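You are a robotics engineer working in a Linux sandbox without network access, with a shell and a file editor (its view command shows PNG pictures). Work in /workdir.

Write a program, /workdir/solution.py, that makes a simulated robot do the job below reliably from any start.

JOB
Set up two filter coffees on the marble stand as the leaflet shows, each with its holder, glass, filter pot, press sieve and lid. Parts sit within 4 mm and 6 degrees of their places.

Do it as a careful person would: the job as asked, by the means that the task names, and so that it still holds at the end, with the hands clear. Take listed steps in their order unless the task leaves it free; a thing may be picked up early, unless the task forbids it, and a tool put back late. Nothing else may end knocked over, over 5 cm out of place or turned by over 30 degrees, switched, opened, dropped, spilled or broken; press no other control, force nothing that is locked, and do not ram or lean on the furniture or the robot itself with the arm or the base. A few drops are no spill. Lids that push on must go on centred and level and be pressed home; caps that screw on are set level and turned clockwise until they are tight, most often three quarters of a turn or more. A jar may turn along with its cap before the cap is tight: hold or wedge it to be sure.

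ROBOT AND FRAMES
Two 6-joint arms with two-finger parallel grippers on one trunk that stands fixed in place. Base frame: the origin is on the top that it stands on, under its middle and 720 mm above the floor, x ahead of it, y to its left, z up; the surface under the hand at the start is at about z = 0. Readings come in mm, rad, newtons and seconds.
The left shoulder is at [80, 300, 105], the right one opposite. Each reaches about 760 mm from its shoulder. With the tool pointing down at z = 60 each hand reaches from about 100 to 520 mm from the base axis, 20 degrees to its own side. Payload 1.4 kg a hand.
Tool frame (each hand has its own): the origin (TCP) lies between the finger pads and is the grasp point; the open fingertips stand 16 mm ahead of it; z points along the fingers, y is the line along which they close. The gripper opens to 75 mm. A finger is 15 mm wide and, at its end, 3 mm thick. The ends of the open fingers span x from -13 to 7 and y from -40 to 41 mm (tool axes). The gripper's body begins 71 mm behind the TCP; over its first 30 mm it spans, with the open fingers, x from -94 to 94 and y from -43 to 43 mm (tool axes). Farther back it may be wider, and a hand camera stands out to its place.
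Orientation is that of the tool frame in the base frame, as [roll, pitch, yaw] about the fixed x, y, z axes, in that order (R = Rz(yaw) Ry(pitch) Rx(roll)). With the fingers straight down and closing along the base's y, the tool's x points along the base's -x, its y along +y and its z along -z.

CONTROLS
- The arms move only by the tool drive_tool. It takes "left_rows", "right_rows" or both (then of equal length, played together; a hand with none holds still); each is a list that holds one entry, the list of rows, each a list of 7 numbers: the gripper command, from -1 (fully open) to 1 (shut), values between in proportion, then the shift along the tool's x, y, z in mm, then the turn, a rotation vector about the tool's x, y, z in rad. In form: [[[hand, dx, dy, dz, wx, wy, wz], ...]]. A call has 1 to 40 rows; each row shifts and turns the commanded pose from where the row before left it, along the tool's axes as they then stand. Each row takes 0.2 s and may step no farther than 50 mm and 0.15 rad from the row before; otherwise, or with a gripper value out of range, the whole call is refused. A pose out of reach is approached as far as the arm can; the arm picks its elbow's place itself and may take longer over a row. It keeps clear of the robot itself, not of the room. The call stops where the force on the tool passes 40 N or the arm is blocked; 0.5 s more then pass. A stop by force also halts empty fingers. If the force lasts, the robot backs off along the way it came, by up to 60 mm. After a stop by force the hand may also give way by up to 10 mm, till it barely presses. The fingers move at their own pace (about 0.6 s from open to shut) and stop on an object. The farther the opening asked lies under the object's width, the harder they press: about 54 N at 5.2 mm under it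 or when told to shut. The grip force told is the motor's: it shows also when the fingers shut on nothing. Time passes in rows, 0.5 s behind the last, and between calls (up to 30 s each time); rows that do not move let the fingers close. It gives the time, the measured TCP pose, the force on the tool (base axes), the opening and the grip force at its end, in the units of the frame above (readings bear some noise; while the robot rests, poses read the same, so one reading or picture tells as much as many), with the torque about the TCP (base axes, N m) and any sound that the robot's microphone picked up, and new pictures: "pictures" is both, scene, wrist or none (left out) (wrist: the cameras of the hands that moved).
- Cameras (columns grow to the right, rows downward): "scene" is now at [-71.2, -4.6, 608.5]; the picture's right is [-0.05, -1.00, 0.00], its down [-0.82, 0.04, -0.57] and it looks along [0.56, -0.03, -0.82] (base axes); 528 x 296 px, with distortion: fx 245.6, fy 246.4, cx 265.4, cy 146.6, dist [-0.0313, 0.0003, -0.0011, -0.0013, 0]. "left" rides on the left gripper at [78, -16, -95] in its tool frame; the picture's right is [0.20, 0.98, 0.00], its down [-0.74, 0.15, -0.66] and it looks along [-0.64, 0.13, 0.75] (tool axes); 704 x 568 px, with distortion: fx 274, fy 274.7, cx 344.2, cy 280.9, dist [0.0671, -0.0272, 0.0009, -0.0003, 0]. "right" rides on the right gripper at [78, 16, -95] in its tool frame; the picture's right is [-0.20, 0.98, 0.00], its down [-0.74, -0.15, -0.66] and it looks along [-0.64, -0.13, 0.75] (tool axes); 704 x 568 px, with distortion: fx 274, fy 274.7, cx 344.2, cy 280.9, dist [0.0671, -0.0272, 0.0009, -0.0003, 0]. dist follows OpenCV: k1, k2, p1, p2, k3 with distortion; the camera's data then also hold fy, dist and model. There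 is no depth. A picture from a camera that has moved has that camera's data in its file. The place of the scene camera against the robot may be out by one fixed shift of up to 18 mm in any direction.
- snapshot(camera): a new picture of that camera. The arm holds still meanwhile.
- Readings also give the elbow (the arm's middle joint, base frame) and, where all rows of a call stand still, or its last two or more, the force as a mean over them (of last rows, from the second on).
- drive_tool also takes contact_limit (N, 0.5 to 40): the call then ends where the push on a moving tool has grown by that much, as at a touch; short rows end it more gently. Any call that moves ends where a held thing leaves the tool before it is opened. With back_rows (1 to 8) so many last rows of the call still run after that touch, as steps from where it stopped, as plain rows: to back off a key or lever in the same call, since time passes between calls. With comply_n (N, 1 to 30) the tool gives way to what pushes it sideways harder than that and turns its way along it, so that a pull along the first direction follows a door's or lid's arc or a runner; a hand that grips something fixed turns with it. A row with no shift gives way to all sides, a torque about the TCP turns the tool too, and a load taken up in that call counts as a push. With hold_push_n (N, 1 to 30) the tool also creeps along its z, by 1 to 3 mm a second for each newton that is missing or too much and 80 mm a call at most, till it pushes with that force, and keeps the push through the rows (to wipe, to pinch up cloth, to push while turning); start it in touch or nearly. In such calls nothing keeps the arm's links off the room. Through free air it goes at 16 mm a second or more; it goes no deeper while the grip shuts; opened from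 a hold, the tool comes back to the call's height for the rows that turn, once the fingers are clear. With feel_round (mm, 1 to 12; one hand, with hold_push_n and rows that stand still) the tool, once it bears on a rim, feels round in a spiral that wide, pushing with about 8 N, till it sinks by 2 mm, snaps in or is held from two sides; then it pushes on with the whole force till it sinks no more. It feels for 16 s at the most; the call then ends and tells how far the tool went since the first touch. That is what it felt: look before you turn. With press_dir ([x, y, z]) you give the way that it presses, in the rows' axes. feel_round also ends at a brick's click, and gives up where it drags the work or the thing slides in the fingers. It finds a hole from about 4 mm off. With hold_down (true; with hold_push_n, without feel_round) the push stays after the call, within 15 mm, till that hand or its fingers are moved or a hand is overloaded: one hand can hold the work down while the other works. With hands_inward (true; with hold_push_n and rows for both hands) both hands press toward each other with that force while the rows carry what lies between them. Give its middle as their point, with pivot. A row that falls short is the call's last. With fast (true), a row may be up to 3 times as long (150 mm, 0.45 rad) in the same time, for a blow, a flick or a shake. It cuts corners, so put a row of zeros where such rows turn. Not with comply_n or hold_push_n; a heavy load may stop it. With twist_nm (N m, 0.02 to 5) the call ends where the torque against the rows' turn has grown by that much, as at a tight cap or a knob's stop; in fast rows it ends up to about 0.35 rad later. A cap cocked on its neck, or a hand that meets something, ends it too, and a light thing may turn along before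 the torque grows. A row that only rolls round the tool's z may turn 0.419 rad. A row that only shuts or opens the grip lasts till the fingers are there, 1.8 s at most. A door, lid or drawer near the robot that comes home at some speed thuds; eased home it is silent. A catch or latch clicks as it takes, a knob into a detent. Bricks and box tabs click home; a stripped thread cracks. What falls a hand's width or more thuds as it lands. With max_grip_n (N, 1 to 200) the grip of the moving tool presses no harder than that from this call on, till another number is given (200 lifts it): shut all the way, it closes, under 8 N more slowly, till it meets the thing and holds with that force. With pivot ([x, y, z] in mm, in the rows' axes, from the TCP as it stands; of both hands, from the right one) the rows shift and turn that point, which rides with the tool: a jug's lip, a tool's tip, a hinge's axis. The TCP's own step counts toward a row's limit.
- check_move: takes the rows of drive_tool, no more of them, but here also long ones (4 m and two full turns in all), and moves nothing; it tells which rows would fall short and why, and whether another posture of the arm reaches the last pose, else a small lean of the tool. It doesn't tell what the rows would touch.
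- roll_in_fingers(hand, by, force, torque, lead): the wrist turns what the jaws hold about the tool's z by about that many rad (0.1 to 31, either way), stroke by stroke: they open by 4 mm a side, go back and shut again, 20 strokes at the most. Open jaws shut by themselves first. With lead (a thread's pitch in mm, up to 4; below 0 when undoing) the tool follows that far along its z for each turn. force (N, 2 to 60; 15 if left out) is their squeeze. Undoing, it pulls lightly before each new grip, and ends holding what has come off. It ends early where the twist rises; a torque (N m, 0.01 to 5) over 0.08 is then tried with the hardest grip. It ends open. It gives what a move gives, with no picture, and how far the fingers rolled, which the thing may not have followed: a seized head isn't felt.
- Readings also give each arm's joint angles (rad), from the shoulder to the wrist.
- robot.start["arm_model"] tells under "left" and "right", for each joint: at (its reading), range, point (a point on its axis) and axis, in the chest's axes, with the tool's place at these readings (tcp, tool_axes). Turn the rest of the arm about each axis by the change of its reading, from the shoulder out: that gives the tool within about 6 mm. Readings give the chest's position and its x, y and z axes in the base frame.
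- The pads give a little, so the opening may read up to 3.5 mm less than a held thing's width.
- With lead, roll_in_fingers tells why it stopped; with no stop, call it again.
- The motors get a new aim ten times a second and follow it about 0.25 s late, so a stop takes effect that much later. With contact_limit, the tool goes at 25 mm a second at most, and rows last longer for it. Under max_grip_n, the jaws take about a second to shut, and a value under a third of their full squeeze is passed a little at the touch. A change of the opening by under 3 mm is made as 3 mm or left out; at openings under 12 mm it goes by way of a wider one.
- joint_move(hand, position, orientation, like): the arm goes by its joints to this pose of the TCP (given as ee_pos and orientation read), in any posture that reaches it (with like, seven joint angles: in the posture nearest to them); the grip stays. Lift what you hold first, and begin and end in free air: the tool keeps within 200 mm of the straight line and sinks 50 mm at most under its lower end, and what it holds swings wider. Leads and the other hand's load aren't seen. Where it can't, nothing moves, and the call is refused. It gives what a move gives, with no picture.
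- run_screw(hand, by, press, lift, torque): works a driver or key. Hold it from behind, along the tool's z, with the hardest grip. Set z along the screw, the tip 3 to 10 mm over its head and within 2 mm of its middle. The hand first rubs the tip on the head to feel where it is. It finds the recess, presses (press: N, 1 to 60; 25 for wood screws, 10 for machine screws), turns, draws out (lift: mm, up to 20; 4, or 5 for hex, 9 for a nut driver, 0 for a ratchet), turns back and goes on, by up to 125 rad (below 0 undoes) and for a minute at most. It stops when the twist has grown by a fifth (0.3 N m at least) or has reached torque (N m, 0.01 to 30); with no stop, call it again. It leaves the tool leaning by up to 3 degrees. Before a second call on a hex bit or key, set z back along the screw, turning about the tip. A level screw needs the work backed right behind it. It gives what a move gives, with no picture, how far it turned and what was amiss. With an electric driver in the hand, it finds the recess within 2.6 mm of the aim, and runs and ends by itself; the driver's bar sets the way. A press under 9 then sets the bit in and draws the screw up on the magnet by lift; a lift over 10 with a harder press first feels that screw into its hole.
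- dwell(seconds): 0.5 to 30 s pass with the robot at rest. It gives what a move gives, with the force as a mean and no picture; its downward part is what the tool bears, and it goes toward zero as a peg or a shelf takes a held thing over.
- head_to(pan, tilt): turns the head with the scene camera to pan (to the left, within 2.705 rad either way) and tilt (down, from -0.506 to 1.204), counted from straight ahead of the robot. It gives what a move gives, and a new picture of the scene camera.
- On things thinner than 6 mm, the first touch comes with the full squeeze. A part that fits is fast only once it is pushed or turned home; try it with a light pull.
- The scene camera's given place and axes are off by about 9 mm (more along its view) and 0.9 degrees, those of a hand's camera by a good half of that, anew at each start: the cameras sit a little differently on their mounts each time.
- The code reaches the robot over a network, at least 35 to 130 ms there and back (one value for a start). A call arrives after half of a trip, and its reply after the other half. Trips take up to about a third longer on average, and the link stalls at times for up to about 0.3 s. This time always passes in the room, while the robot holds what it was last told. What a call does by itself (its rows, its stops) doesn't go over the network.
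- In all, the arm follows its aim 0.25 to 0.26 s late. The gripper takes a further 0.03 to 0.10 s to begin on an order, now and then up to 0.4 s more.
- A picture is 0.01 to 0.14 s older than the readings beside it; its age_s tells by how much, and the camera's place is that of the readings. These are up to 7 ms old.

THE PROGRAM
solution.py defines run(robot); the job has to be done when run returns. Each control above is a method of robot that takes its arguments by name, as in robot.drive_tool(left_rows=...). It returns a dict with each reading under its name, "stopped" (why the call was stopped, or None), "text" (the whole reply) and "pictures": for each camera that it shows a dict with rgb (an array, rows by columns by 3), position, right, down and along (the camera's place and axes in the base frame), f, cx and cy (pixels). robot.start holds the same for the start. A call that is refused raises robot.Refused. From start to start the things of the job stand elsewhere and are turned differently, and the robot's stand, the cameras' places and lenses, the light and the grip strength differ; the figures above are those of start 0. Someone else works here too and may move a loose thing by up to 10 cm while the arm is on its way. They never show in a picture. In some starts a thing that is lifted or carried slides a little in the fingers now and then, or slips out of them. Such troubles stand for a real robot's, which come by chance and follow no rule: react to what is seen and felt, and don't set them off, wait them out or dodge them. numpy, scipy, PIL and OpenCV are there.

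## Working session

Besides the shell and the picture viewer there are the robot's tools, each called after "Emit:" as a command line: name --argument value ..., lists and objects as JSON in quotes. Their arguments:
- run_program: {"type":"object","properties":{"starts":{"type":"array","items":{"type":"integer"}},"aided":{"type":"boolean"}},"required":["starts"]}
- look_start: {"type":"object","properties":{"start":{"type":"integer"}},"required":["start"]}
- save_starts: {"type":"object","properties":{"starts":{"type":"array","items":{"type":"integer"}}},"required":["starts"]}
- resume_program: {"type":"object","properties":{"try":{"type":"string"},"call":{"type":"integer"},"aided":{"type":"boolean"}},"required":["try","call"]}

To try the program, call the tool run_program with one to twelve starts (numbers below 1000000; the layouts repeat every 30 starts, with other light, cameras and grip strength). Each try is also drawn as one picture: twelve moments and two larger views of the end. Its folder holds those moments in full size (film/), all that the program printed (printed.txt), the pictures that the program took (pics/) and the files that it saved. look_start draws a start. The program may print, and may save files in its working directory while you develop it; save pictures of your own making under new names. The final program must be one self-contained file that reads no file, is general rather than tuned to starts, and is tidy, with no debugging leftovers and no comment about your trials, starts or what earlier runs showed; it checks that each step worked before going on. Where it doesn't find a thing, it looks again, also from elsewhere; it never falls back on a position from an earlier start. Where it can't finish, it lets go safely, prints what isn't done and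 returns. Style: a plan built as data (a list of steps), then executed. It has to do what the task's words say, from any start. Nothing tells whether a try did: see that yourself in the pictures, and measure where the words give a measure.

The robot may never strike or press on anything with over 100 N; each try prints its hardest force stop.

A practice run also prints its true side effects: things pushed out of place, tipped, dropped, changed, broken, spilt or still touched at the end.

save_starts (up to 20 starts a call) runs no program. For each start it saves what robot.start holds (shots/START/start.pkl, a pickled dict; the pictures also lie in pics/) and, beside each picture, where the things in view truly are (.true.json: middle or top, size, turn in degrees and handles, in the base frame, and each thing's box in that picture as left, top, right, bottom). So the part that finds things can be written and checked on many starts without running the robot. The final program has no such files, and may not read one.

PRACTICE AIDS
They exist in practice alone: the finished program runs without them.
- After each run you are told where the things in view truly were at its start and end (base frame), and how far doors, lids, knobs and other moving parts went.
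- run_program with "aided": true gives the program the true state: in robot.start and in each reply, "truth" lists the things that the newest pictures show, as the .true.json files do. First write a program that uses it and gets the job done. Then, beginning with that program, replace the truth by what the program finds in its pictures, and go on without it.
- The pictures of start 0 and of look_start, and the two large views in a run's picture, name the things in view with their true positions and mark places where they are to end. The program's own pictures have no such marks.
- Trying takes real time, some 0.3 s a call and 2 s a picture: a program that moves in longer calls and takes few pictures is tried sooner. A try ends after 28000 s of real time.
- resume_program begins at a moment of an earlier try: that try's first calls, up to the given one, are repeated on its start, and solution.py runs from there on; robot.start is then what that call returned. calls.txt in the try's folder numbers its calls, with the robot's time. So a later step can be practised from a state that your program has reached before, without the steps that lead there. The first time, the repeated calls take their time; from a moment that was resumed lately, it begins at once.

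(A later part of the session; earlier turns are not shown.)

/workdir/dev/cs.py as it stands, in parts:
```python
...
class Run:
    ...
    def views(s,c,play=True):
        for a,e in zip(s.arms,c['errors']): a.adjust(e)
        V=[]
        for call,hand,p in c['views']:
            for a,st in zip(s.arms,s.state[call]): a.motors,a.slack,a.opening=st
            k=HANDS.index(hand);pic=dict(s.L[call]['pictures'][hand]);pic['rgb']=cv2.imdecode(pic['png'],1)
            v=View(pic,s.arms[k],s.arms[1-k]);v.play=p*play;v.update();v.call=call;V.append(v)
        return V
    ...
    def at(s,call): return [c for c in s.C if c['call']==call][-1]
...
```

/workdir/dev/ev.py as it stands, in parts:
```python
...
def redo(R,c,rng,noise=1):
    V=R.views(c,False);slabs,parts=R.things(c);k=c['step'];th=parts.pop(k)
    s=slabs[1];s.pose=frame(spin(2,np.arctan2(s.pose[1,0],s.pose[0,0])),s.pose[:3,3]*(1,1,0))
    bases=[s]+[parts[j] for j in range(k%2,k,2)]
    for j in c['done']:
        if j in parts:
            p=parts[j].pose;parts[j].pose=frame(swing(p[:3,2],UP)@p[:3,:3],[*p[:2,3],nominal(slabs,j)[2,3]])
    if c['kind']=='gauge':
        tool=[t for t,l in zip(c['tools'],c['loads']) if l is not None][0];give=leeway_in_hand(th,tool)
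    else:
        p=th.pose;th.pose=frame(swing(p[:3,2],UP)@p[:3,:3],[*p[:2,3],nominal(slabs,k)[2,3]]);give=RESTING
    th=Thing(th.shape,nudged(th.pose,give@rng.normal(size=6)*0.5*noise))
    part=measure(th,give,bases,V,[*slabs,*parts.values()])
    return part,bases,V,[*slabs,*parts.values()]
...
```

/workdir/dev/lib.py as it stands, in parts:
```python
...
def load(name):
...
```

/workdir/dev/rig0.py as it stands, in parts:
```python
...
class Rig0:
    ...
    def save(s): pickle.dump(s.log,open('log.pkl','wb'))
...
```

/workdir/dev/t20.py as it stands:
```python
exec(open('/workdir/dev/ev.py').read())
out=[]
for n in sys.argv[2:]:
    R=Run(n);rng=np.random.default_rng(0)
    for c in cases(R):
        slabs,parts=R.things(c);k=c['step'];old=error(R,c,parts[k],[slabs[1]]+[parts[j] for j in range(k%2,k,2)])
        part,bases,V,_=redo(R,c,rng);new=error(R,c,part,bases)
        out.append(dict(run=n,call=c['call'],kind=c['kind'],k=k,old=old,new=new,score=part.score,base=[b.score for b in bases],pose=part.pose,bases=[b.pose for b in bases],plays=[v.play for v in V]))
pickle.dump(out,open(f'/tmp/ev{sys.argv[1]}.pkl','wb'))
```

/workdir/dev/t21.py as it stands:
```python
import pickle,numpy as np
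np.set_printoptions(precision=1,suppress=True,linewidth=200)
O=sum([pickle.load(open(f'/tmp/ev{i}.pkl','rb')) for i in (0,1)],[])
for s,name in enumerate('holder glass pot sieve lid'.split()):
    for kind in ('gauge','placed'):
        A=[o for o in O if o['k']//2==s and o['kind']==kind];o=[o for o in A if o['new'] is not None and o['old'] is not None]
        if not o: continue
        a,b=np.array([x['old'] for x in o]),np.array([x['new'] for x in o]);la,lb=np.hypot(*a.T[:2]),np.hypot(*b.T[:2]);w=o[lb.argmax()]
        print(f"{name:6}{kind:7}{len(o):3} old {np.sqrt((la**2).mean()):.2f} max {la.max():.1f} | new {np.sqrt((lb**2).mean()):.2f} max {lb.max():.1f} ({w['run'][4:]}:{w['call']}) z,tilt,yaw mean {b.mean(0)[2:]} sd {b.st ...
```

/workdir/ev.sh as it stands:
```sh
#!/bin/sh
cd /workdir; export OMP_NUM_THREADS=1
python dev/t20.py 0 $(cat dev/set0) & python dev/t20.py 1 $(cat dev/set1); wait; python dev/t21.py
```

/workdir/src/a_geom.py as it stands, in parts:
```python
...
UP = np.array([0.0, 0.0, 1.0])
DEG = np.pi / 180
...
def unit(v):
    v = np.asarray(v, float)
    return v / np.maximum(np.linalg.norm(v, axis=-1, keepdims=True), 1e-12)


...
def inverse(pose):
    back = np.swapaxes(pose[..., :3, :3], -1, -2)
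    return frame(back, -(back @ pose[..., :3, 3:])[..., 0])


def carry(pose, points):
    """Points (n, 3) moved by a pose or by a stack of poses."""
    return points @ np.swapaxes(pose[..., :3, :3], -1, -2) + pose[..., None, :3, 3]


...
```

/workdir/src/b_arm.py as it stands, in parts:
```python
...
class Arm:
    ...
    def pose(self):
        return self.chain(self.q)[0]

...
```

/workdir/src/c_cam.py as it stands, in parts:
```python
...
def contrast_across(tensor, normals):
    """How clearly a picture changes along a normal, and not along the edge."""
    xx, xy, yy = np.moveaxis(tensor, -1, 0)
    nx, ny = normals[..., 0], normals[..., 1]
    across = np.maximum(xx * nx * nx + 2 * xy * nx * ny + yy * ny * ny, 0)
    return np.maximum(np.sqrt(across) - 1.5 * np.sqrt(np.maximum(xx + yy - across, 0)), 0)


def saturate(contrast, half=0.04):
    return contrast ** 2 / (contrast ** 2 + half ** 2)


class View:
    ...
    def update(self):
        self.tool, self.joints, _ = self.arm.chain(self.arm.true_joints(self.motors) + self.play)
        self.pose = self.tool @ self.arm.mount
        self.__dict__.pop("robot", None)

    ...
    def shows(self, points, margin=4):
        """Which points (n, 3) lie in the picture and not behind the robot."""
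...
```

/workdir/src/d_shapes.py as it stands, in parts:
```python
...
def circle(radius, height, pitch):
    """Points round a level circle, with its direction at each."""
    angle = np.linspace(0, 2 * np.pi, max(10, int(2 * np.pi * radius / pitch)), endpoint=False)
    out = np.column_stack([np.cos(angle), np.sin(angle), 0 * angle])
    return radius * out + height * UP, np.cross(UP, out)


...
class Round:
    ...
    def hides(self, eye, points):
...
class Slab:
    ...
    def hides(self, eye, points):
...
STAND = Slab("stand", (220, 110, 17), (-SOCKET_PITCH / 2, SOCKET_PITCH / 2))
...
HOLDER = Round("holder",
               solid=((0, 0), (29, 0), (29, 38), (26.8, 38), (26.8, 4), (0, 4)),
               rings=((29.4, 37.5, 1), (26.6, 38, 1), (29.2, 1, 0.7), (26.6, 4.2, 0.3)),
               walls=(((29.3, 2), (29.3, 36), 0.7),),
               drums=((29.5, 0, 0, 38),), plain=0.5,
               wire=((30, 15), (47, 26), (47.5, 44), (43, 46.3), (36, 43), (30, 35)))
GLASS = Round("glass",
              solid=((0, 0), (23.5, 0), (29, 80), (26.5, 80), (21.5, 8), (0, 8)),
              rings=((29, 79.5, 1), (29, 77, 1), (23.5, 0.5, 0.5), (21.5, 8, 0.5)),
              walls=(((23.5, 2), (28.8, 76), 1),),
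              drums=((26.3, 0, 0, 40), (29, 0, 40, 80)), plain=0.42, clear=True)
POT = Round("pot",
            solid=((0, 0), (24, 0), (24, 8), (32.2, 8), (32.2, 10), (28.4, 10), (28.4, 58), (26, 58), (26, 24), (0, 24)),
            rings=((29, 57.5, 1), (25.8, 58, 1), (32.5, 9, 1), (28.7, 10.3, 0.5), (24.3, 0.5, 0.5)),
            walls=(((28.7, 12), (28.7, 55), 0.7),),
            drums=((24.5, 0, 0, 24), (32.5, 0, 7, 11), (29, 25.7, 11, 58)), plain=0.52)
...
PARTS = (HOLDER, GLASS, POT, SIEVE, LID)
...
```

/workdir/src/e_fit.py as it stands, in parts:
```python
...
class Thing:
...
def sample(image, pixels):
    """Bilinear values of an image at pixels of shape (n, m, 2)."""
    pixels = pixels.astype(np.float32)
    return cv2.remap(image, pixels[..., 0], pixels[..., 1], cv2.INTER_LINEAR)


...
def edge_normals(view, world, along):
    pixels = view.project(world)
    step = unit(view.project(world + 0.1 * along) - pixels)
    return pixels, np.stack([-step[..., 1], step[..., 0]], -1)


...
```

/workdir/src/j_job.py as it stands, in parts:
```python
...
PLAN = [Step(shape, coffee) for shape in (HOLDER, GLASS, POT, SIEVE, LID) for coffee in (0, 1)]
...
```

```bash
cd /workdir && sed -i 's/    bases=\[s\]+\[parts\[j\] for j in range(k%2,k,2)\]/    bases=[s]+[parts[j] for j in range(k%2,min(k,6),2)]/' dev/ev.py && sed -i 's/range(k%2,k,2)/range(k%2,min(k,6),2)/' dev/t20.py && cat > dev/t22.py <<'E'
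exec(open('/workdir/dev/ev.py').read())
O=sum([pickle.load(open(f'/tmp/ev{i}.pkl','rb')) for i in (0,1)],[]);runs={};H={}
ang=np.arange(0,360,5)*DEG;out=np.column_stack([np.cos(ang),np.sin(ang),0*ang])
def acc(v,th,others):
    sh=th.shape;eye=carry(inverse(th.pose),v.pose[:3,3][None])[0]
    if np.linalg.norm(eye)>260: return
    r,z=np.meshgrid(np.arange(0.5,36,0.3),np.arange(-3,sh.height+3,0.3))
    P=r[...,None,None]*out+z[...,None,None]*UP;W=carry(th.pose,P.reshape(-1,3))
    px,n=edge_normals(v,W,np.tile(np.cross(UP,out)@th.pose[:3,:3].T,(r.size,1)))
    c=saturate(contrast_across(sample(v.tensor,px.reshape(r.size,-1,2)),n.reshape(r.size,-1,2)),0.08).reshape(P.shape[:-1])
    Q=P[::3,::3].reshape(-1,3);Wq=carry(th.pose,Q);vis=v.shows(Wq)
    if not sh.clear: vis&=~sh.hides(eye,Q+2.5*unit(eye-Q))
    for o in others: b=inverse(o.pose);vis&=~o.shape.hides(carry(b,v.pose[:3,3][None])[0],carry(b,Wq))
    vis=vis.reshape(P[::3,::3].shape[:-1]).repeat(3,0).repeat(3,1)[:r.shape[0],:r.shape[1]]
    h=H.setdefault(sh.name,[0,0,0]);h[0]=h[0]+(c*vis).sum(-1);h[1]=h[1]+vis.sum(-1);h[2]+=1
cnt={}
for o in O[int(sys.argv[1])::2]:
    R=runs.get(o['run']) or runs.setdefault(o['run'],Run(o['run']));c=R.at(o['call']);V=R.views(c,False)
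    for v,p in zip(V,o['plays']): v.play=p;v.update()
    k=o['k'];T=[Thing(s,p) for s,p in zip((STAND,HOLDER,GLASS,POT),o['bases'])]+[Thing(PLAN[k].shape,o['pose'])]
    for t in T[1:][-2:]:
        if t is T[-1] or cnt.get((t.shape.name,k//2),0)<3:
            cnt[t.shape.name,k//2]=cnt.get((t.shape.name,k//2),0)+1
            if cnt[t.shape.name,k//2]<9:
                for v in V: acc(v,t,[u for u in T if u is not t])
pickle.dump(H,open(f'/tmp/h{sys.argv[1]}.pkl','wb'))
E
cat > dev/t23.py <<'E'
exec(open('/workdir/dev/vw.py').read())
H=[pickle.load(open(f'/tmp/h{i}.pkl','rb')) for i in (0,1)];ims=[]
for sh in PARTS:
    m=sum(h[sh.name][0] for h in H)/(sum(h[sh.name][1] for h in H)+60)
    im=cv2.applyColorMap(np.uint8(np.clip(m/0.6,0,1)*255),cv2.COLORMAP_INFERNO)[::-1,:,::-1];im=np.ascontiguousarray(cv2.resize(im,None,fx=3,fy=3,interpolation=cv2.INTER_LINEAR))
    def px(r,z): return int((r-0.35)*10),int(im.shape[0]-(z+3.15)*10)
    for r,z,*w in sh.rings: cv2.circle(im,px(r,z),4,(0,255,255),1)
    pk=(m==ndimage.maximum_filter(m,5))&(m>0.24)
    print(sh.name,[(round(0.5+0.3*j,1),round(-3+0.3*i,1),round(m[i,j],2)) for i,j in np.argwhere(pk).tolist() for m in [m.astype(object)]])
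    ims.append(np.vstack([np.zeros((870-im.shape[0],)+im.shape[1:],np.uint8),im]))
Image.fromarray(np.hstack([ims[0],ims[1],ims[2],np.vstack([ims[3][-435:],ims[4][-435:]])])).save('v/a.png')
E
./ev.sh | tail -2; export OMP_NUM_THREADS=1; python dev/t22.py 0 & python dev/t22.py 1; wait; python dev/t23.py
```

```text
lid   gauge    8 old 1.16 max 2.7 | new 0.62 max 1.1 (start4:417) z,tilt,yaw mean [0.5 0.3 0. ] sd [0.4 0.2 0. ] score 0.62/0.72 base 0.79
lid   placed   4 old 0.77 max 1.1 | new 0.83 max 1.2 (start1:644) z,tilt,yaw mean [0.  0.2 0. ] sd [0.1 0.1 0. ] score 0.64/0.72 base 0.64Traceback (most recent call last):
  File "/workdir/dev/t22.py", line 25, in <module>
    for v in V: acc(v,t,[u for u in T if u is not t])
                ~~~^^^^^^^^^^^^^^^^^^^^^^^^^^^^^^^^^^
  File "/workdir/dev/t22.py", line 10, in acc
    c=saturate(contrast_across(sample(v.tensor,px.reshape(r.size,-1,2)),n.reshape(r.size,-1,2)),0.08).reshape(P.shape[:-1])
                               ~~~~~~^^^^^^^^^^^^^^^^^^^^^^^^^^^^^^^^^^
  File "/workdir/src/e_fit.py", line 37, in sample
    return cv2.remap(image, pixels[..., 0], pixels[..., 1], cv2.INTER_LINEAR)
           ~~~~~~~~~^^^^^^^^^^^^^^^^^^^^^^^^^^^^^^^^^^^^^^^^^^^^^^^^^^^^^^^^^
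cv2.error: OpenCV(4.12.0) /io/opencv/modules/imgproc/src/imgwarp.cpp:1713: error: (-215:Assertion failed) dst.cols < SHRT_MAX && dst.rows < SHRT_MAX && src.cols < SHRT_MAX && src.rows < SHRT_MAX in function 'remap'

Traceback (most recent call last):
  File "/workdir/dev/t22.py", line 25, in <module>
    for v in V: acc(v,t,[u for u in T if u is not t])
                ~~~^^^^^^^^^^^^^^^^^^^^^^^^^^^^^^^^^^
  File "/workdir/dev/t22.py", line 10, in acc
    c=saturate(contrast_across(sample(v.tensor,px.reshape(r.size,-1,2)),n.reshape(r.size,-1,2)),0.08).reshape(P.shape[:-1])
                               ~~~~~~^^^^^^^^^^^^^^^^^^^^^^^^^^^^^^^^^^
  File "/workdir/src/e_fit.py", line 37, in sample
    return cv2.remap(image, pixels[..., 0], pixels[..., 1], cv2.INTER_LINEAR)
           ~~~~~~~~~^^^^^^^^^^^^^^^^^^^^^^^^^^^^^^^^^^^^^^^^^^^^^^^^^^^^^^^^^
cv2.error: OpenCV(4.12.0) /io/opencv/modules/imgproc/src/imgwarp.cpp:1713: error: (-215:Assertion failed) dst.cols < SHRT_MAX && dst.rows < SHRT_MAX && src.cols < SHRT_MAX && src.rows < SHRT_MAX in function 'remap'

Traceback (most recent call last):
  File "/workdir/dev/t23.py", line 2, in <module>
    H=[pickle.load(open(f'/tmp/h{i}.pkl','rb')) for i in (0,1)];ims=[]
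                   ~~~~^^^^^^^^^^^^^^^^^^^^^^^
FileNotFoundError: [Errno 2] No such file or directory: '/tmp/h0.pkl'
```

View /workdir/v/a.png

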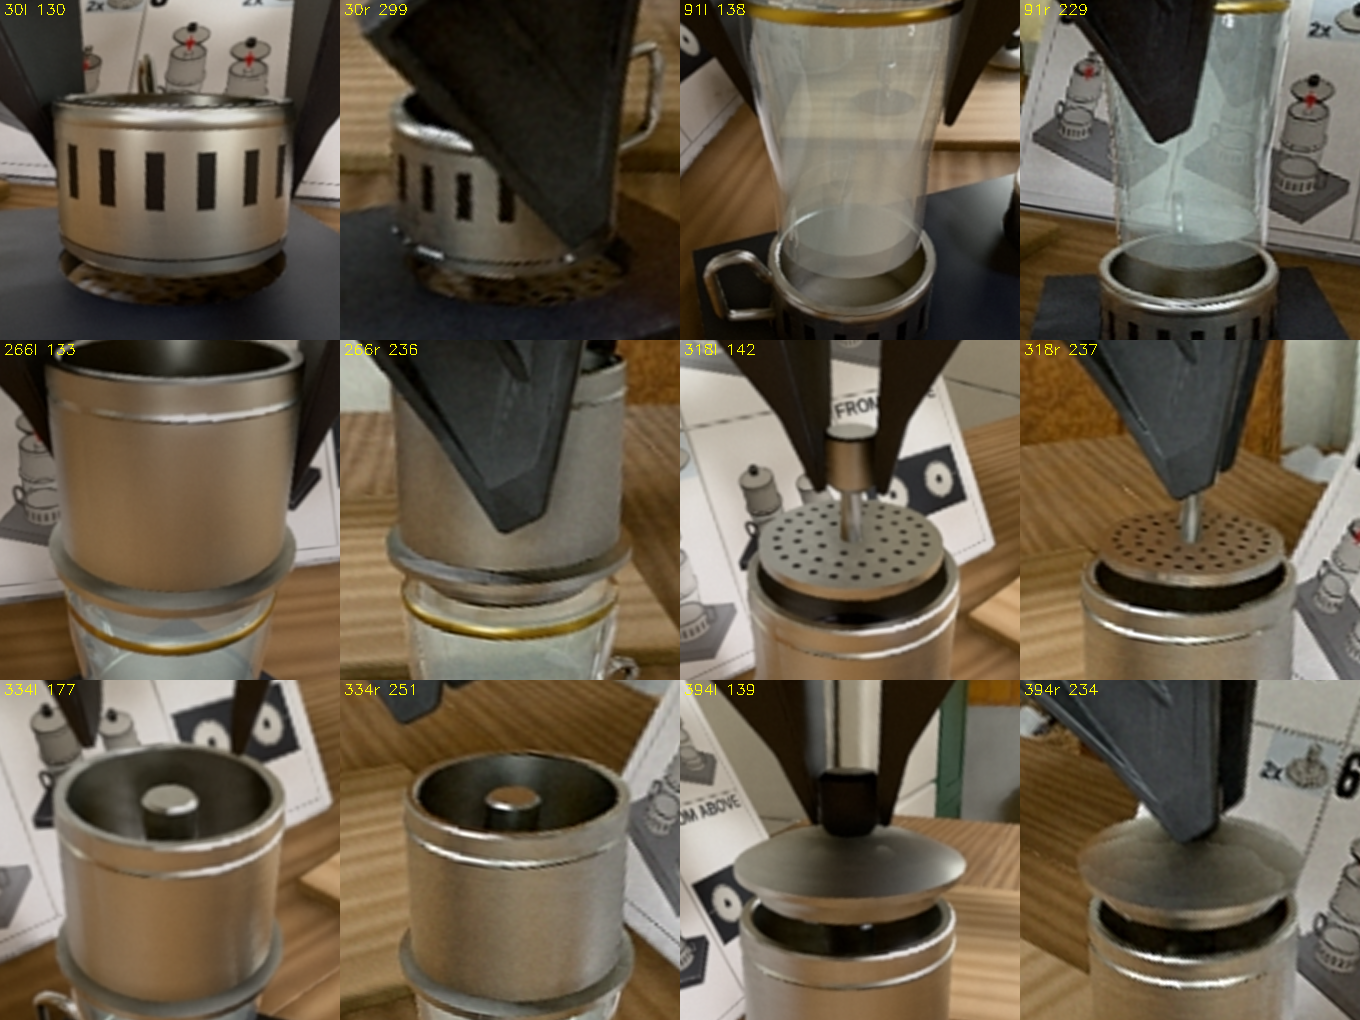

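```bash
cd /workdir && ls && wc -l src/*.py && ls dev && ls -d tries/* 2>/dev/null | tail -20
```

```text
__pycache__
dev
ev.sh
mk.sh
mont.py
nv.sh
pics
runs
shots
solution.py
src
start0
v
  112 src/a_geom.py
  132 src/b_arm.py
  161 src/c_cam.py
  190 src/d_shapes.py
  156 src/e_fit.py
  141 src/f_room.py
  100 src/g_rig.py
  263 src/h_find.py
  161 src/i_plan.py
  426 src/j_job.py
 1842 total
abs.py
base.py
cs.py
design.py
e1.py
e2.py
e3.py
ev.py
fitk.py
fitk2.py
jt.py
kin.py
lib.py
logged.py
ov.py
pp.py
rig0.py
set0
set1
sfm.py
t1.py
t10.py
t11.py
t12.py
t13.py
t14.py
t15.py
t16.py
t17.py
t18.py
t19.py
t2.py
t20.py
t21.py
t22.py
t23.py
t3.py
t4.py
t5.py
t6.py
t7.py
t8.py
t9.py
vw.py
```

```bash
cd /workdir && cat src/a_geom.py src/b_arm.py src/c_cam.py
```

```text
import itertools
from contextlib import suppress
from dataclasses import dataclass, replace
from functools import cached_property, lru_cache

import cv2
import numpy as np
from scipy import ndimage
from scipy.linalg import block_diag
from scipy.spatial import ConvexHull
from scipy.spatial.transform import Rotation

HANDS = ("left", "right")
UP = np.array([0.0, 0.0, 1.0])
DEG = np.pi / 180


# ---------------------------------------------------------------- geometry

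def unit(v):
    v = np.asarray(v, float)
    return v / np.maximum(np.linalg.norm(v, axis=-1, keepdims=True), 1e-12)


def dot(a, b):
    return np.sum(a * b, axis=-1)


def wrap(angle):
    return (angle + np.pi) % (2 * np.pi) - np.pi


def turn(vector):
    """Rotation matrix of a rotation vector."""
    return Rotation.from_rotvec(vector).as_matrix()


def turn_vector(matrix):
    return Rotation.from_matrix(matrix).as_rotvec()


def spin(axis, angle):
    """Rotation matrices about coordinate axis 0, 1 or 2, for any shape of angles."""
    angle = np.asarray(angle, float)
    i, j = (axis + 1) % 3, (axis + 2) % 3
    out = np.zeros(angle.shape + (3, 3))
    out[..., axis, axis] = 1
    out[..., i, i] = out[..., j, j] = np.cos(angle)
    out[..., j, i] = np.sin(angle)
    out[..., i, j] = -np.sin(angle)
    return out


def swing(a, b):
    """The smallest rotation that takes direction a to direction b."""
    normal = np.cross(a, b)
    return turn(unit(normal) * np.arctan2(np.linalg.norm(normal), a @ b))


def frame(rotation=np.eye(3), origin=(0, 0, 0)):
    """Homogeneous transforms from rotations and origins."""
    rotation, origin = np.asarray(rotation, float), np.asarray(origin, float)
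    out = np.zeros(np.broadcast_shapes(rotation.shape[:-2], origin.shape[:-1]) + (4, 4))
    out[..., :3, :3] = rotation
    out[..., :3, 3] = origin
    out[..., 3, 3] = 1
    return out


def inverse(pose):
    back = np.swapaxes(pose[..., :3, :3], -1, -2)
    return frame(back, -(back @ pose[..., :3, 3:])[..., 0])


def carry(pose, points):
    """Points (n, 3) moved by a pose or by a stack of poses."""
    return points @ np.swapaxes(pose[..., :3, :3], -1, -2) + pose[..., None, :3, 3]


def shifted(pose, by):
    return frame(pose[..., :3, :3], pose[..., :3, 3] + by)


def nudged(pose, step):
    """A pose shifted, and turned about its own origin, by six values in the base axes."""
    return frame(turn(step[3:]) @ pose[..., :3, :3], pose[..., :3, 3] + step[:3])


def strain(pose, home):
    """The six values that nudge home to pose."""
    return np.r_[pose[:3, 3] - home[:3, 3], turn_vector(pose[:3, :3] @ home[:3, :3].T)]


def tool_axes(heading, lean, roll=0.0):
    """Fingers down, leaning towards a heading, then rolled about themselves."""
    return spin(2, heading) @ spin(1, -np.asarray(lean)) @ np.diag([-1.0, 1.0, -1.0]) @ spin(2, roll)


def gap(a, b):
    """Distance and angle between two poses."""
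    return (np.linalg.norm(a[:3, 3] - b[:3, 3]),
            np.linalg.norm(turn_vector(a[:3, :3].T @ b[:3, :3])))


def straight(a, b, step, angle=0.1):
    """Poses along the straight way from a to b, a left out."""
    distance, twist = gap(a, b)
    share = np.linspace(0, 1, 2 + int(max(distance / step, twist / angle)))[1:, None]
    return frame(a[:3, :3] @ turn(share * turn_vector(a[:3, :3].T @ b[:3, :3])),
                 a[:3, 3] + share * (b[:3, 3] - a[:3, 3]))


# ---------------------------------------------------------------- the arms

JOINTS = [0, 1, 3, 4, 5, 6]
SQUARE_POSTURE = np.array([0, 0, np.pi / 2, 0, np.pi / 2, 0])
LINK_MASS = np.array([0.0, 1.3, 0.9, 0.45, 0.4, 0.7])
SAG = np.array([0.0, 0.04, 0.1, 0.15, 0.3, 0.0]) * DEG
BACKLASH = np.array([0.1, 0.0, 0.0, 0.0, 0.07, 0.05]) * DEG
OPEN = 75.0


class Arm:
    """One arm: its kinematics, the errors that calibration finds in them, and its present state."""

    def __init__(self, hand, start):
        model = start["arm_model"][hand]
        self.hand = hand
        self.side = 1 if hand == "left" else -1
        self.limits = np.array(model["range"])[JOINTS]
        self.zero = np.array(model["at"])[JOINTS]
        self.points = np.array(model["point"])[JOINTS] + start["chest position"]
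        self.axes = unit(np.array(model["axis"])[JOINTS])
        self.tool = frame(Rotation.from_matrix(np.transpose(model["tool_axes"])).as_matrix(),
                          np.add(model["tcp"], start["chest position"]))
        self.footing = np.eye(4)
        self.tool, self.points, self.axes = self.chain(SQUARE_POSTURE)
        self.zero = SQUARE_POSTURE
        self.base = self.points[0]
        self.given_mount = inverse(self.read_pose(start)) @ camera_pose(start["pictures"][hand])
        self.errors = np.zeros(17)
        self.mount = self.given_mount
        self.aim = self.read_pose(start)      # the pose last commanded
        self.bias = np.zeros(6)               # shift and turn added to commands to make up for friction
        self.slack = np.zeros(6)              # where each joint stands within its backlash
        self.motors = self.solve(self.aim)[0]
        self.opening = self.wanted_opening = OPEN
        self.load = None                      # the held thing, posed in the tool frame
        self.step = None                      # the step that it was taken for

    def read_pose(self, reply):
        return frame(Rotation.from_euler("xyz", reply[self.hand + "_orientation"]).as_matrix(),
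                     reply[self.hand + "_ee_pos"])

    def note(self, reply):
        motors = self.solve(self.footing @ self.read_pose(reply))[0]
        self.slack = np.clip(self.slack + self.motors - motors, -BACKLASH, BACKLASH)
        self.motors = motors
        self.opening = reply[self.hand + "_grip_width"]

    @property
    def q(self):
        return self.true_joints(self.motors + self.slack)

    @property
    def pose(self):
        return self.chain(self.q)[0]

    def chain(self, q):
        """Tool pose, joint points and joint axes for joint angles of shape (..., 6)."""
        q = np.asarray(q, float)
        pose = np.broadcast_to(self.footing, q.shape[:-1] + (4, 4))
        points, axes = [], []
        for i, (point, axis) in enumerate(zip(self.points, self.axes)):
            points.append(pose[..., :3, :3] @ point + pose[..., :3, 3])
            axes.append(pose[..., :3, :3] @ axis)
            angle = (q[..., i] - self.zero[i])[..., None, None]
            cross = np.cross(np.eye(3), axis)
            step = np.eye(3) + np.sin(angle) * cross + (1 - np.cos(angle)) * (cross @ cross)
            pose = pose @ frame(step, point - step @ point)
        return pose @ self.tool, np.stack(points, -2), np.stack(axes, -2)

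    def solve(self, pose):
        """Joint angles for tool poses, and how far (rad) they stay inside their limits."""
        pose = inverse(self.footing) @ pose
        shoulder, elbow, wrist, hub = self.points[1:5] - self.base
        hub_in_tool = carry(inverse(self.tool), self.base + [[hub[0], 0, wrist[2]]])[0]
        centre = pose[..., :3, :3] @ hub_in_tool + pose[..., :3, 3] - self.base
        heading = np.arctan2(centre[..., 1], centre[..., 0])
        local = spin(2, -heading) @ pose[..., :3, :3]
        pitch = np.arctan2(-local[..., 2, 2], local[..., 0, 2])
        pitch = np.where(pitch < -np.pi / 2, pitch + 2 * np.pi, pitch)
        yaw = np.arcsin(np.clip(local[..., 1, 2], -1, 1))
        rest = spin(2, -yaw) @ spin(1, -pitch) @ local
        roll = np.arctan2(rest[..., 2, 1], rest[..., 1, 1])
        out = np.hypot(centre[..., 0], centre[..., 1]) - (hub - wrist)[0] * np.cos(pitch) - shoulder[0]
        high = centre[..., 2] + (hub - wrist)[0] * np.sin(pitch) - shoulder[2]
        upper, lower = np.linalg.norm(elbow - shoulder), np.linalg.norm(wrist - elbow)
        span = np.hypot(out, high)
        bend = (span ** 2 - upper ** 2 - lower ** 2) / (2 * upper * lower)
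        inner = np.arccos(np.clip(bend, -1, 1))
        lift = np.arctan2(out, high) - np.arctan2(lower * np.sin(inner), upper + lower * np.cos(inner))
        fold = inner - np.arctan2((wrist - elbow)[0], (wrist - elbow)[2])
        q = self.zero + np.stack([heading, lift, fold, pitch - lift - fold, yaw, roll], -1) * self.signs()
        spare = np.minimum(q - self.limits[:, 0], self.limits[:, 1] - q).min(-1)
        return q, np.minimum(spare, np.where(bend < 1, inner - 0.25, -bend))

    def signs(self):
        return np.sign(self.axes[np.arange(6), [2, 1, 1, 1, 2, 0]])

    def sag(self, q):
        """How far the links hang below what the motors read."""
        tool, points, axes = self.chain(q)
        ends = np.concatenate([points[..., 1:, :], tool[..., None, :3, 3]], -2)
        weight = LINK_MASS * 9.81e-3
        moment = np.cumsum((weight[:, None] * (points + ends) / 2)[..., ::-1, :], -2)[..., ::-1, :]
        lever = moment - np.cumsum(weight[::-1])[::-1, None] * points
        return SAG * dot(axes, np.cross(lever, -UP))

    def true_joints(self, motors):
        return motors + self.errors[:6] + self.sag(motors)

    def command(self, q):
        """The tool pose that the robot has to be told to reach these true joint angles."""
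        return inverse(self.footing) @ nudged(self.chain(q - self.errors[:6] - self.sag(q))[0], self.bias)

    def adjust(self, errors):
        """Takes joint offsets, shift and turn of the camera, shift and tilt of the footing."""
        self.errors = errors
        self.mount = frame(turn(errors[9:12]) @ self.given_mount[:3, :3], self.given_mount[:3, 3] + errors[6:9])
        self.footing = frame(turn([*errors[15:17], 0]), self.base + errors[12:15]) @ frame(origin=-self.base)

    def camera_slopes(self, q):
        """How the camera shifts and turns with each of the values that adjust takes."""
        tool, points, axes = self.chain(q)
        eye = (tool @ self.mount)[:3, 3]
        slopes = np.zeros((6, 17))
        slopes[:, :6] = np.vstack([np.cross(axes, eye - points).T, axes.T])
        slopes[:3, 6:9] = slopes[3:, 9:12] = tool[:3, :3]
        slopes[:3, 12:15] = np.eye(3)
        slopes[:, 15:] = np.vstack([np.cross(np.eye(3), eye - points[0]).T, np.eye(3)])[:, :2]
        return slopes


# ---------------------------------------------------------------- cameras and their calibration

GRIPPER_OUTLINE = np.array([[265, 195], [300, 230], [290, 390], [385, 390], [395, 220], [445, 215],
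                            [640, 440], [560, 568], [140, 568], [55, 360]])


def camera_pose(picture):
    axes = np.column_stack([picture["right"], picture["down"], picture["along"]])
    return frame(Rotation.from_matrix(axes).as_matrix(), picture["position"])


def contrast_across(tensor, normals):
    """How clearly a picture changes along a normal, and not along the edge."""
    xx, xy, yy = np.moveaxis(tensor, -1, 0)
    nx, ny = normals[..., 0], normals[..., 1]
    across = np.maximum(xx * nx * nx + 2 * xy * nx * ny + yy * ny * ny, 0)
    return np.maximum(np.sqrt(across) - 1.5 * np.sqrt(np.maximum(xx + yy - across, 0)), 0)


def saturate(contrast, half=0.04):
    return contrast ** 2 / (contrast ** 2 + half ** 2)


class View:
    """One picture with its lens and the place it was taken from."""

    def __init__(self, picture, arm, other):
        self.rgb = np.ascontiguousarray(picture["rgb"])
        self.focal = np.array([picture["f"], picture["fy"]])
        self.centre = np.array([picture["cx"], picture["cy"]])
        self.dist = np.array(picture["dist"], float)
        self.arm, self.motors, self.opening = arm, arm.motors + arm.slack, arm.opening
        self.other, self.other_motors, self.other_opening = other, other.motors + other.slack, other.opening
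        self.play = np.zeros(6)               # joint errors of this picture alone
        self.update()

    @cached_property
    def tones(self):
        """Log brightness, warmth (red over blue) and greenness."""
        red, green, blue = cv2.split(np.log(self.rgb.astype(np.float32) + 15))
        return cv2.merge([0.3 * red + 0.5 * green + 0.2 * blue, red - blue, green - (red + blue) / 2])

    @cached_property
    def tensor(self):
        """The products xx, xy, yy of the colour gradient."""
        tones = cv2.GaussianBlur(self.tones, (0, 0), 0.6)
        dx, dy = (cv2.Scharr(tones, cv2.CV_32F, i, 1 - i) / 32 for i in (1, 0))
        return cv2.merge([(dx * dx).sum(2), (dx * dy).sum(2), (dy * dy).sum(2)])

    @cached_property
    def edge_maps(self):
        """For eight edge directions: how much an edge near each pixel stands out from its surroundings."""
        maps = []
        for angle in np.arange(8) * np.pi / 8:
            normal = np.float32([-np.sin(angle), np.cos(angle)])
            near = cv2.dilate(saturate(contrast_across(self.tensor, normal), 0.06), np.ones((3, 3)))
            maps.append(127 * (cv2.GaussianBlur(near, (0, 0), 1.2) - 0.7 * cv2.blur(near, (21, 21))))
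        return np.array(maps).astype(np.int8)

    def update(self):
        self.tool, self.joints, _ = self.arm.chain(self.arm.true_joints(self.motors) + self.play)
        self.pose = self.tool @ self.arm.mount
        self.__dict__.pop("robot", None)

    @cached_property
    def robot(self):
        """Face planes of both grippers' pieces, and balls for the rest of the robot."""
        tool, joints, _ = self.other.chain(self.other.true_joints(self.other_motors))
        bodies = ([carry(self.tool, body) for body in gripper_bodies(self.opening)]
                  + [carry(tool, body) for body in gripper_bodies(self.other_opening)[:-1]])
        balls = [link_balls(self.joints, 0, 3, 42), link_balls(joints, 0, 4, 42),
                 placed_balls(tool, BODY_BALLS * (1, self.other.side, 1, 1))]
        return [ConvexHull(body).equations - (0, 0, 0, 1.2) for body in bodies], np.vstack(balls)

    def shows(self, points, margin=4):
        """Which points (n, 3) lie in the picture and not behind the robot."""
        pixels = self.project(points)
        seen = np.all((pixels > margin) & (pixels < np.array(self.rgb.shape[1::-1]) - margin), -1)
        eye, points = self.pose[:3, 3], points[seen]
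        hulls, balls = self.robot
        ways, to_balls = unit(points - eye), balls[:, :3] - eye
        depth = np.minimum(ways @ to_balls.T, np.linalg.norm(points - eye, axis=1, keepdims=True)).clip(0)
        hidden = (dot(to_balls, to_balls) - 2 * depth * (ways @ to_balls.T) + depth ** 2 < balls[:, 3] ** 2).any(1)
        seen[seen] = ~hidden & ~np.any([behind_hull(faces, eye, points) for faces in hulls], 0)
        return seen

    def project(self, points):
        """Pixels of points (..., 3); those behind the lens or far outside land at -1e4."""
        local = (points - self.pose[:3, 3]) @ self.pose[:3, :3]
        depth = np.maximum(local[..., 2], 1e-6)
        x, y = local[..., 0] / depth, local[..., 1] / depth
        r2 = x * x + y * y
        k1, k2, p1, p2, k3 = self.dist
        gain = 1 + r2 * (k1 + r2 * (k2 + r2 * k3))
        bent = np.stack([x * gain + 2 * p1 * x * y + p2 * (r2 + 2 * x * x),
                         y * gain + 2 * p2 * x * y + p1 * (r2 + 2 * y * y)], -1)
        return np.where((r2 < 3.2)[..., None], bent * self.focal + self.centre, -1e4)

    def rays(self, pixels):
        """Unit rays of pixels (n, 2) in the camera's axes."""
        lens = np.array([[self.focal[0], 0, self.centre[0]], [0, self.focal[1], self.centre[1]], [0, 0, 1]])
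        flat = cv2.undistortPointsIter(np.asarray(pixels, float).reshape(-1, 1, 2), lens, self.dist,
                                       None, None, (3, 30, 1e-9)).reshape(-1, 2)
        return unit(np.column_stack([flat, np.ones(len(flat))]))

    @cached_property
    def features(self):
        """The room's distinct spots: their rays, the sideways steps that give size and turn, their descriptors."""
        outline = (GRIPPER_OUTLINE - (344, 281)) * (self.arm.side, 1) * self.focal / 274 + self.centre
        mask = np.full(self.rgb.shape[:2], 255, np.uint8)
        cv2.fillPoly(mask, [outline.astype(np.int32)], 0)
        sift = cv2.SIFT_create(2000, contrastThreshold=0.012, enable_precise_upscale=True)
        spots, codes = sift.detectAndCompute(cv2.cvtColor(self.rgb, cv2.COLOR_RGB2GRAY), mask)
        if len(spots) < 2:
            return np.eye(3), np.eye(3), np.zeros((3, 128), np.float32)
        pixels = np.array([spot.pt for spot in spots])
        steps = np.array([spot.size * spin(2, spot.angle * DEG)[:2, 0] for spot in spots])
        rays = self.rays(pixels)
        return rays, self.rays(pixels + steps) - rays, np.sqrt(codes / codes.sum(1, keepdims=True))

    def spots_along(self, line):
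        """For each spot: how far round and along a line through the camera it lies, and its size and turn."""
        rays, steps = (vectors @ self.pose[:3, :3].T for vectors in self.features[:2])
        normals = np.cross(line, rays)
        first = unit(np.cross(line, UP + 1e-6))
        return (normals @ first + 1j * normals @ np.cross(line, first), rays @ line,
                (dot(steps, normals) + 1j * dot(steps, np.cross(normals, rays))) / dot(normals, normals))


def match_views(views, band):
    """Pairs of views with the rays of the spots that both show, if these meet within a band (rad)."""
    pairs = []
    for a, b in itertools.combinations(range(len(views)), 2):
        (rays_a, _, codes_a), (rays_b, _, codes_b) = views[a].features, views[b].features
        line = unit(views[b].pose[:3, 3] - views[a].pose[:3, 3])
        (round_a, along_a, form_a), (round_b, along_b, form_b) = views[a].spots_along(line), views[b].spots_along(line)
        alike = codes_a @ codes_b.T
        i, j = np.nonzero(alike > 0.88)
        fits = ((np.abs(np.angle(round_a[i] / round_b[j])) * np.minimum(abs(round_a[i]), abs(round_b[j])) < band)
                & (along_a[i] > along_b[j] - band) & (np.abs(np.log(form_a[i] / form_b[j])) < 0.6))
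        i, j = i[fits], j[fits]
        unlike = 1.001 - alike[i, j]
        rivals = [np.bincount(k, unlike ** -4.0)[k] for k in (i, j)]
        good = unlike ** -4.0 > 0.8 * (rivals[0] + rivals[1] - unlike ** -4.0 + 0.1 ** -4)
        if good.sum() >= 6:
            pairs.append((a, b, rays_a[i[good]], rays_b[j[good]]))
    return pairs


def match_terms(a, b, rays_a, rays_b, tolerance):
    """Normal equations for shifts and turns of two cameras that make their matched rays meet."""
    u, v = rays_a @ a.pose[:3, :3].T, rays_b @ b.pose[:3, :3].T
    line = b.pose[:3, 3] - a.pose[:3, 3]
    t, plane = unit(line), np.cross(u, v)
    scale = a.focal[0] / np.sqrt(2.02 - (u @ t) ** 2 - (v @ t) ** 2)
    miss = plane @ t * scale
    sideways = (plane - np.outer(plane @ t, t)) / np.linalg.norm(line)
    slope = scale[:, None] * np.hstack([-sideways, np.cross(u, np.cross(v, t)),
                                        sideways, np.cross(v, np.cross(t, u))])
    weight = 0.5 / tolerance ** 2 / (1 + (miss / tolerance) ** 2) ** 2
    return slope.T @ (slope * weight[:, None]), -slope.T @ (weight * miss)
```

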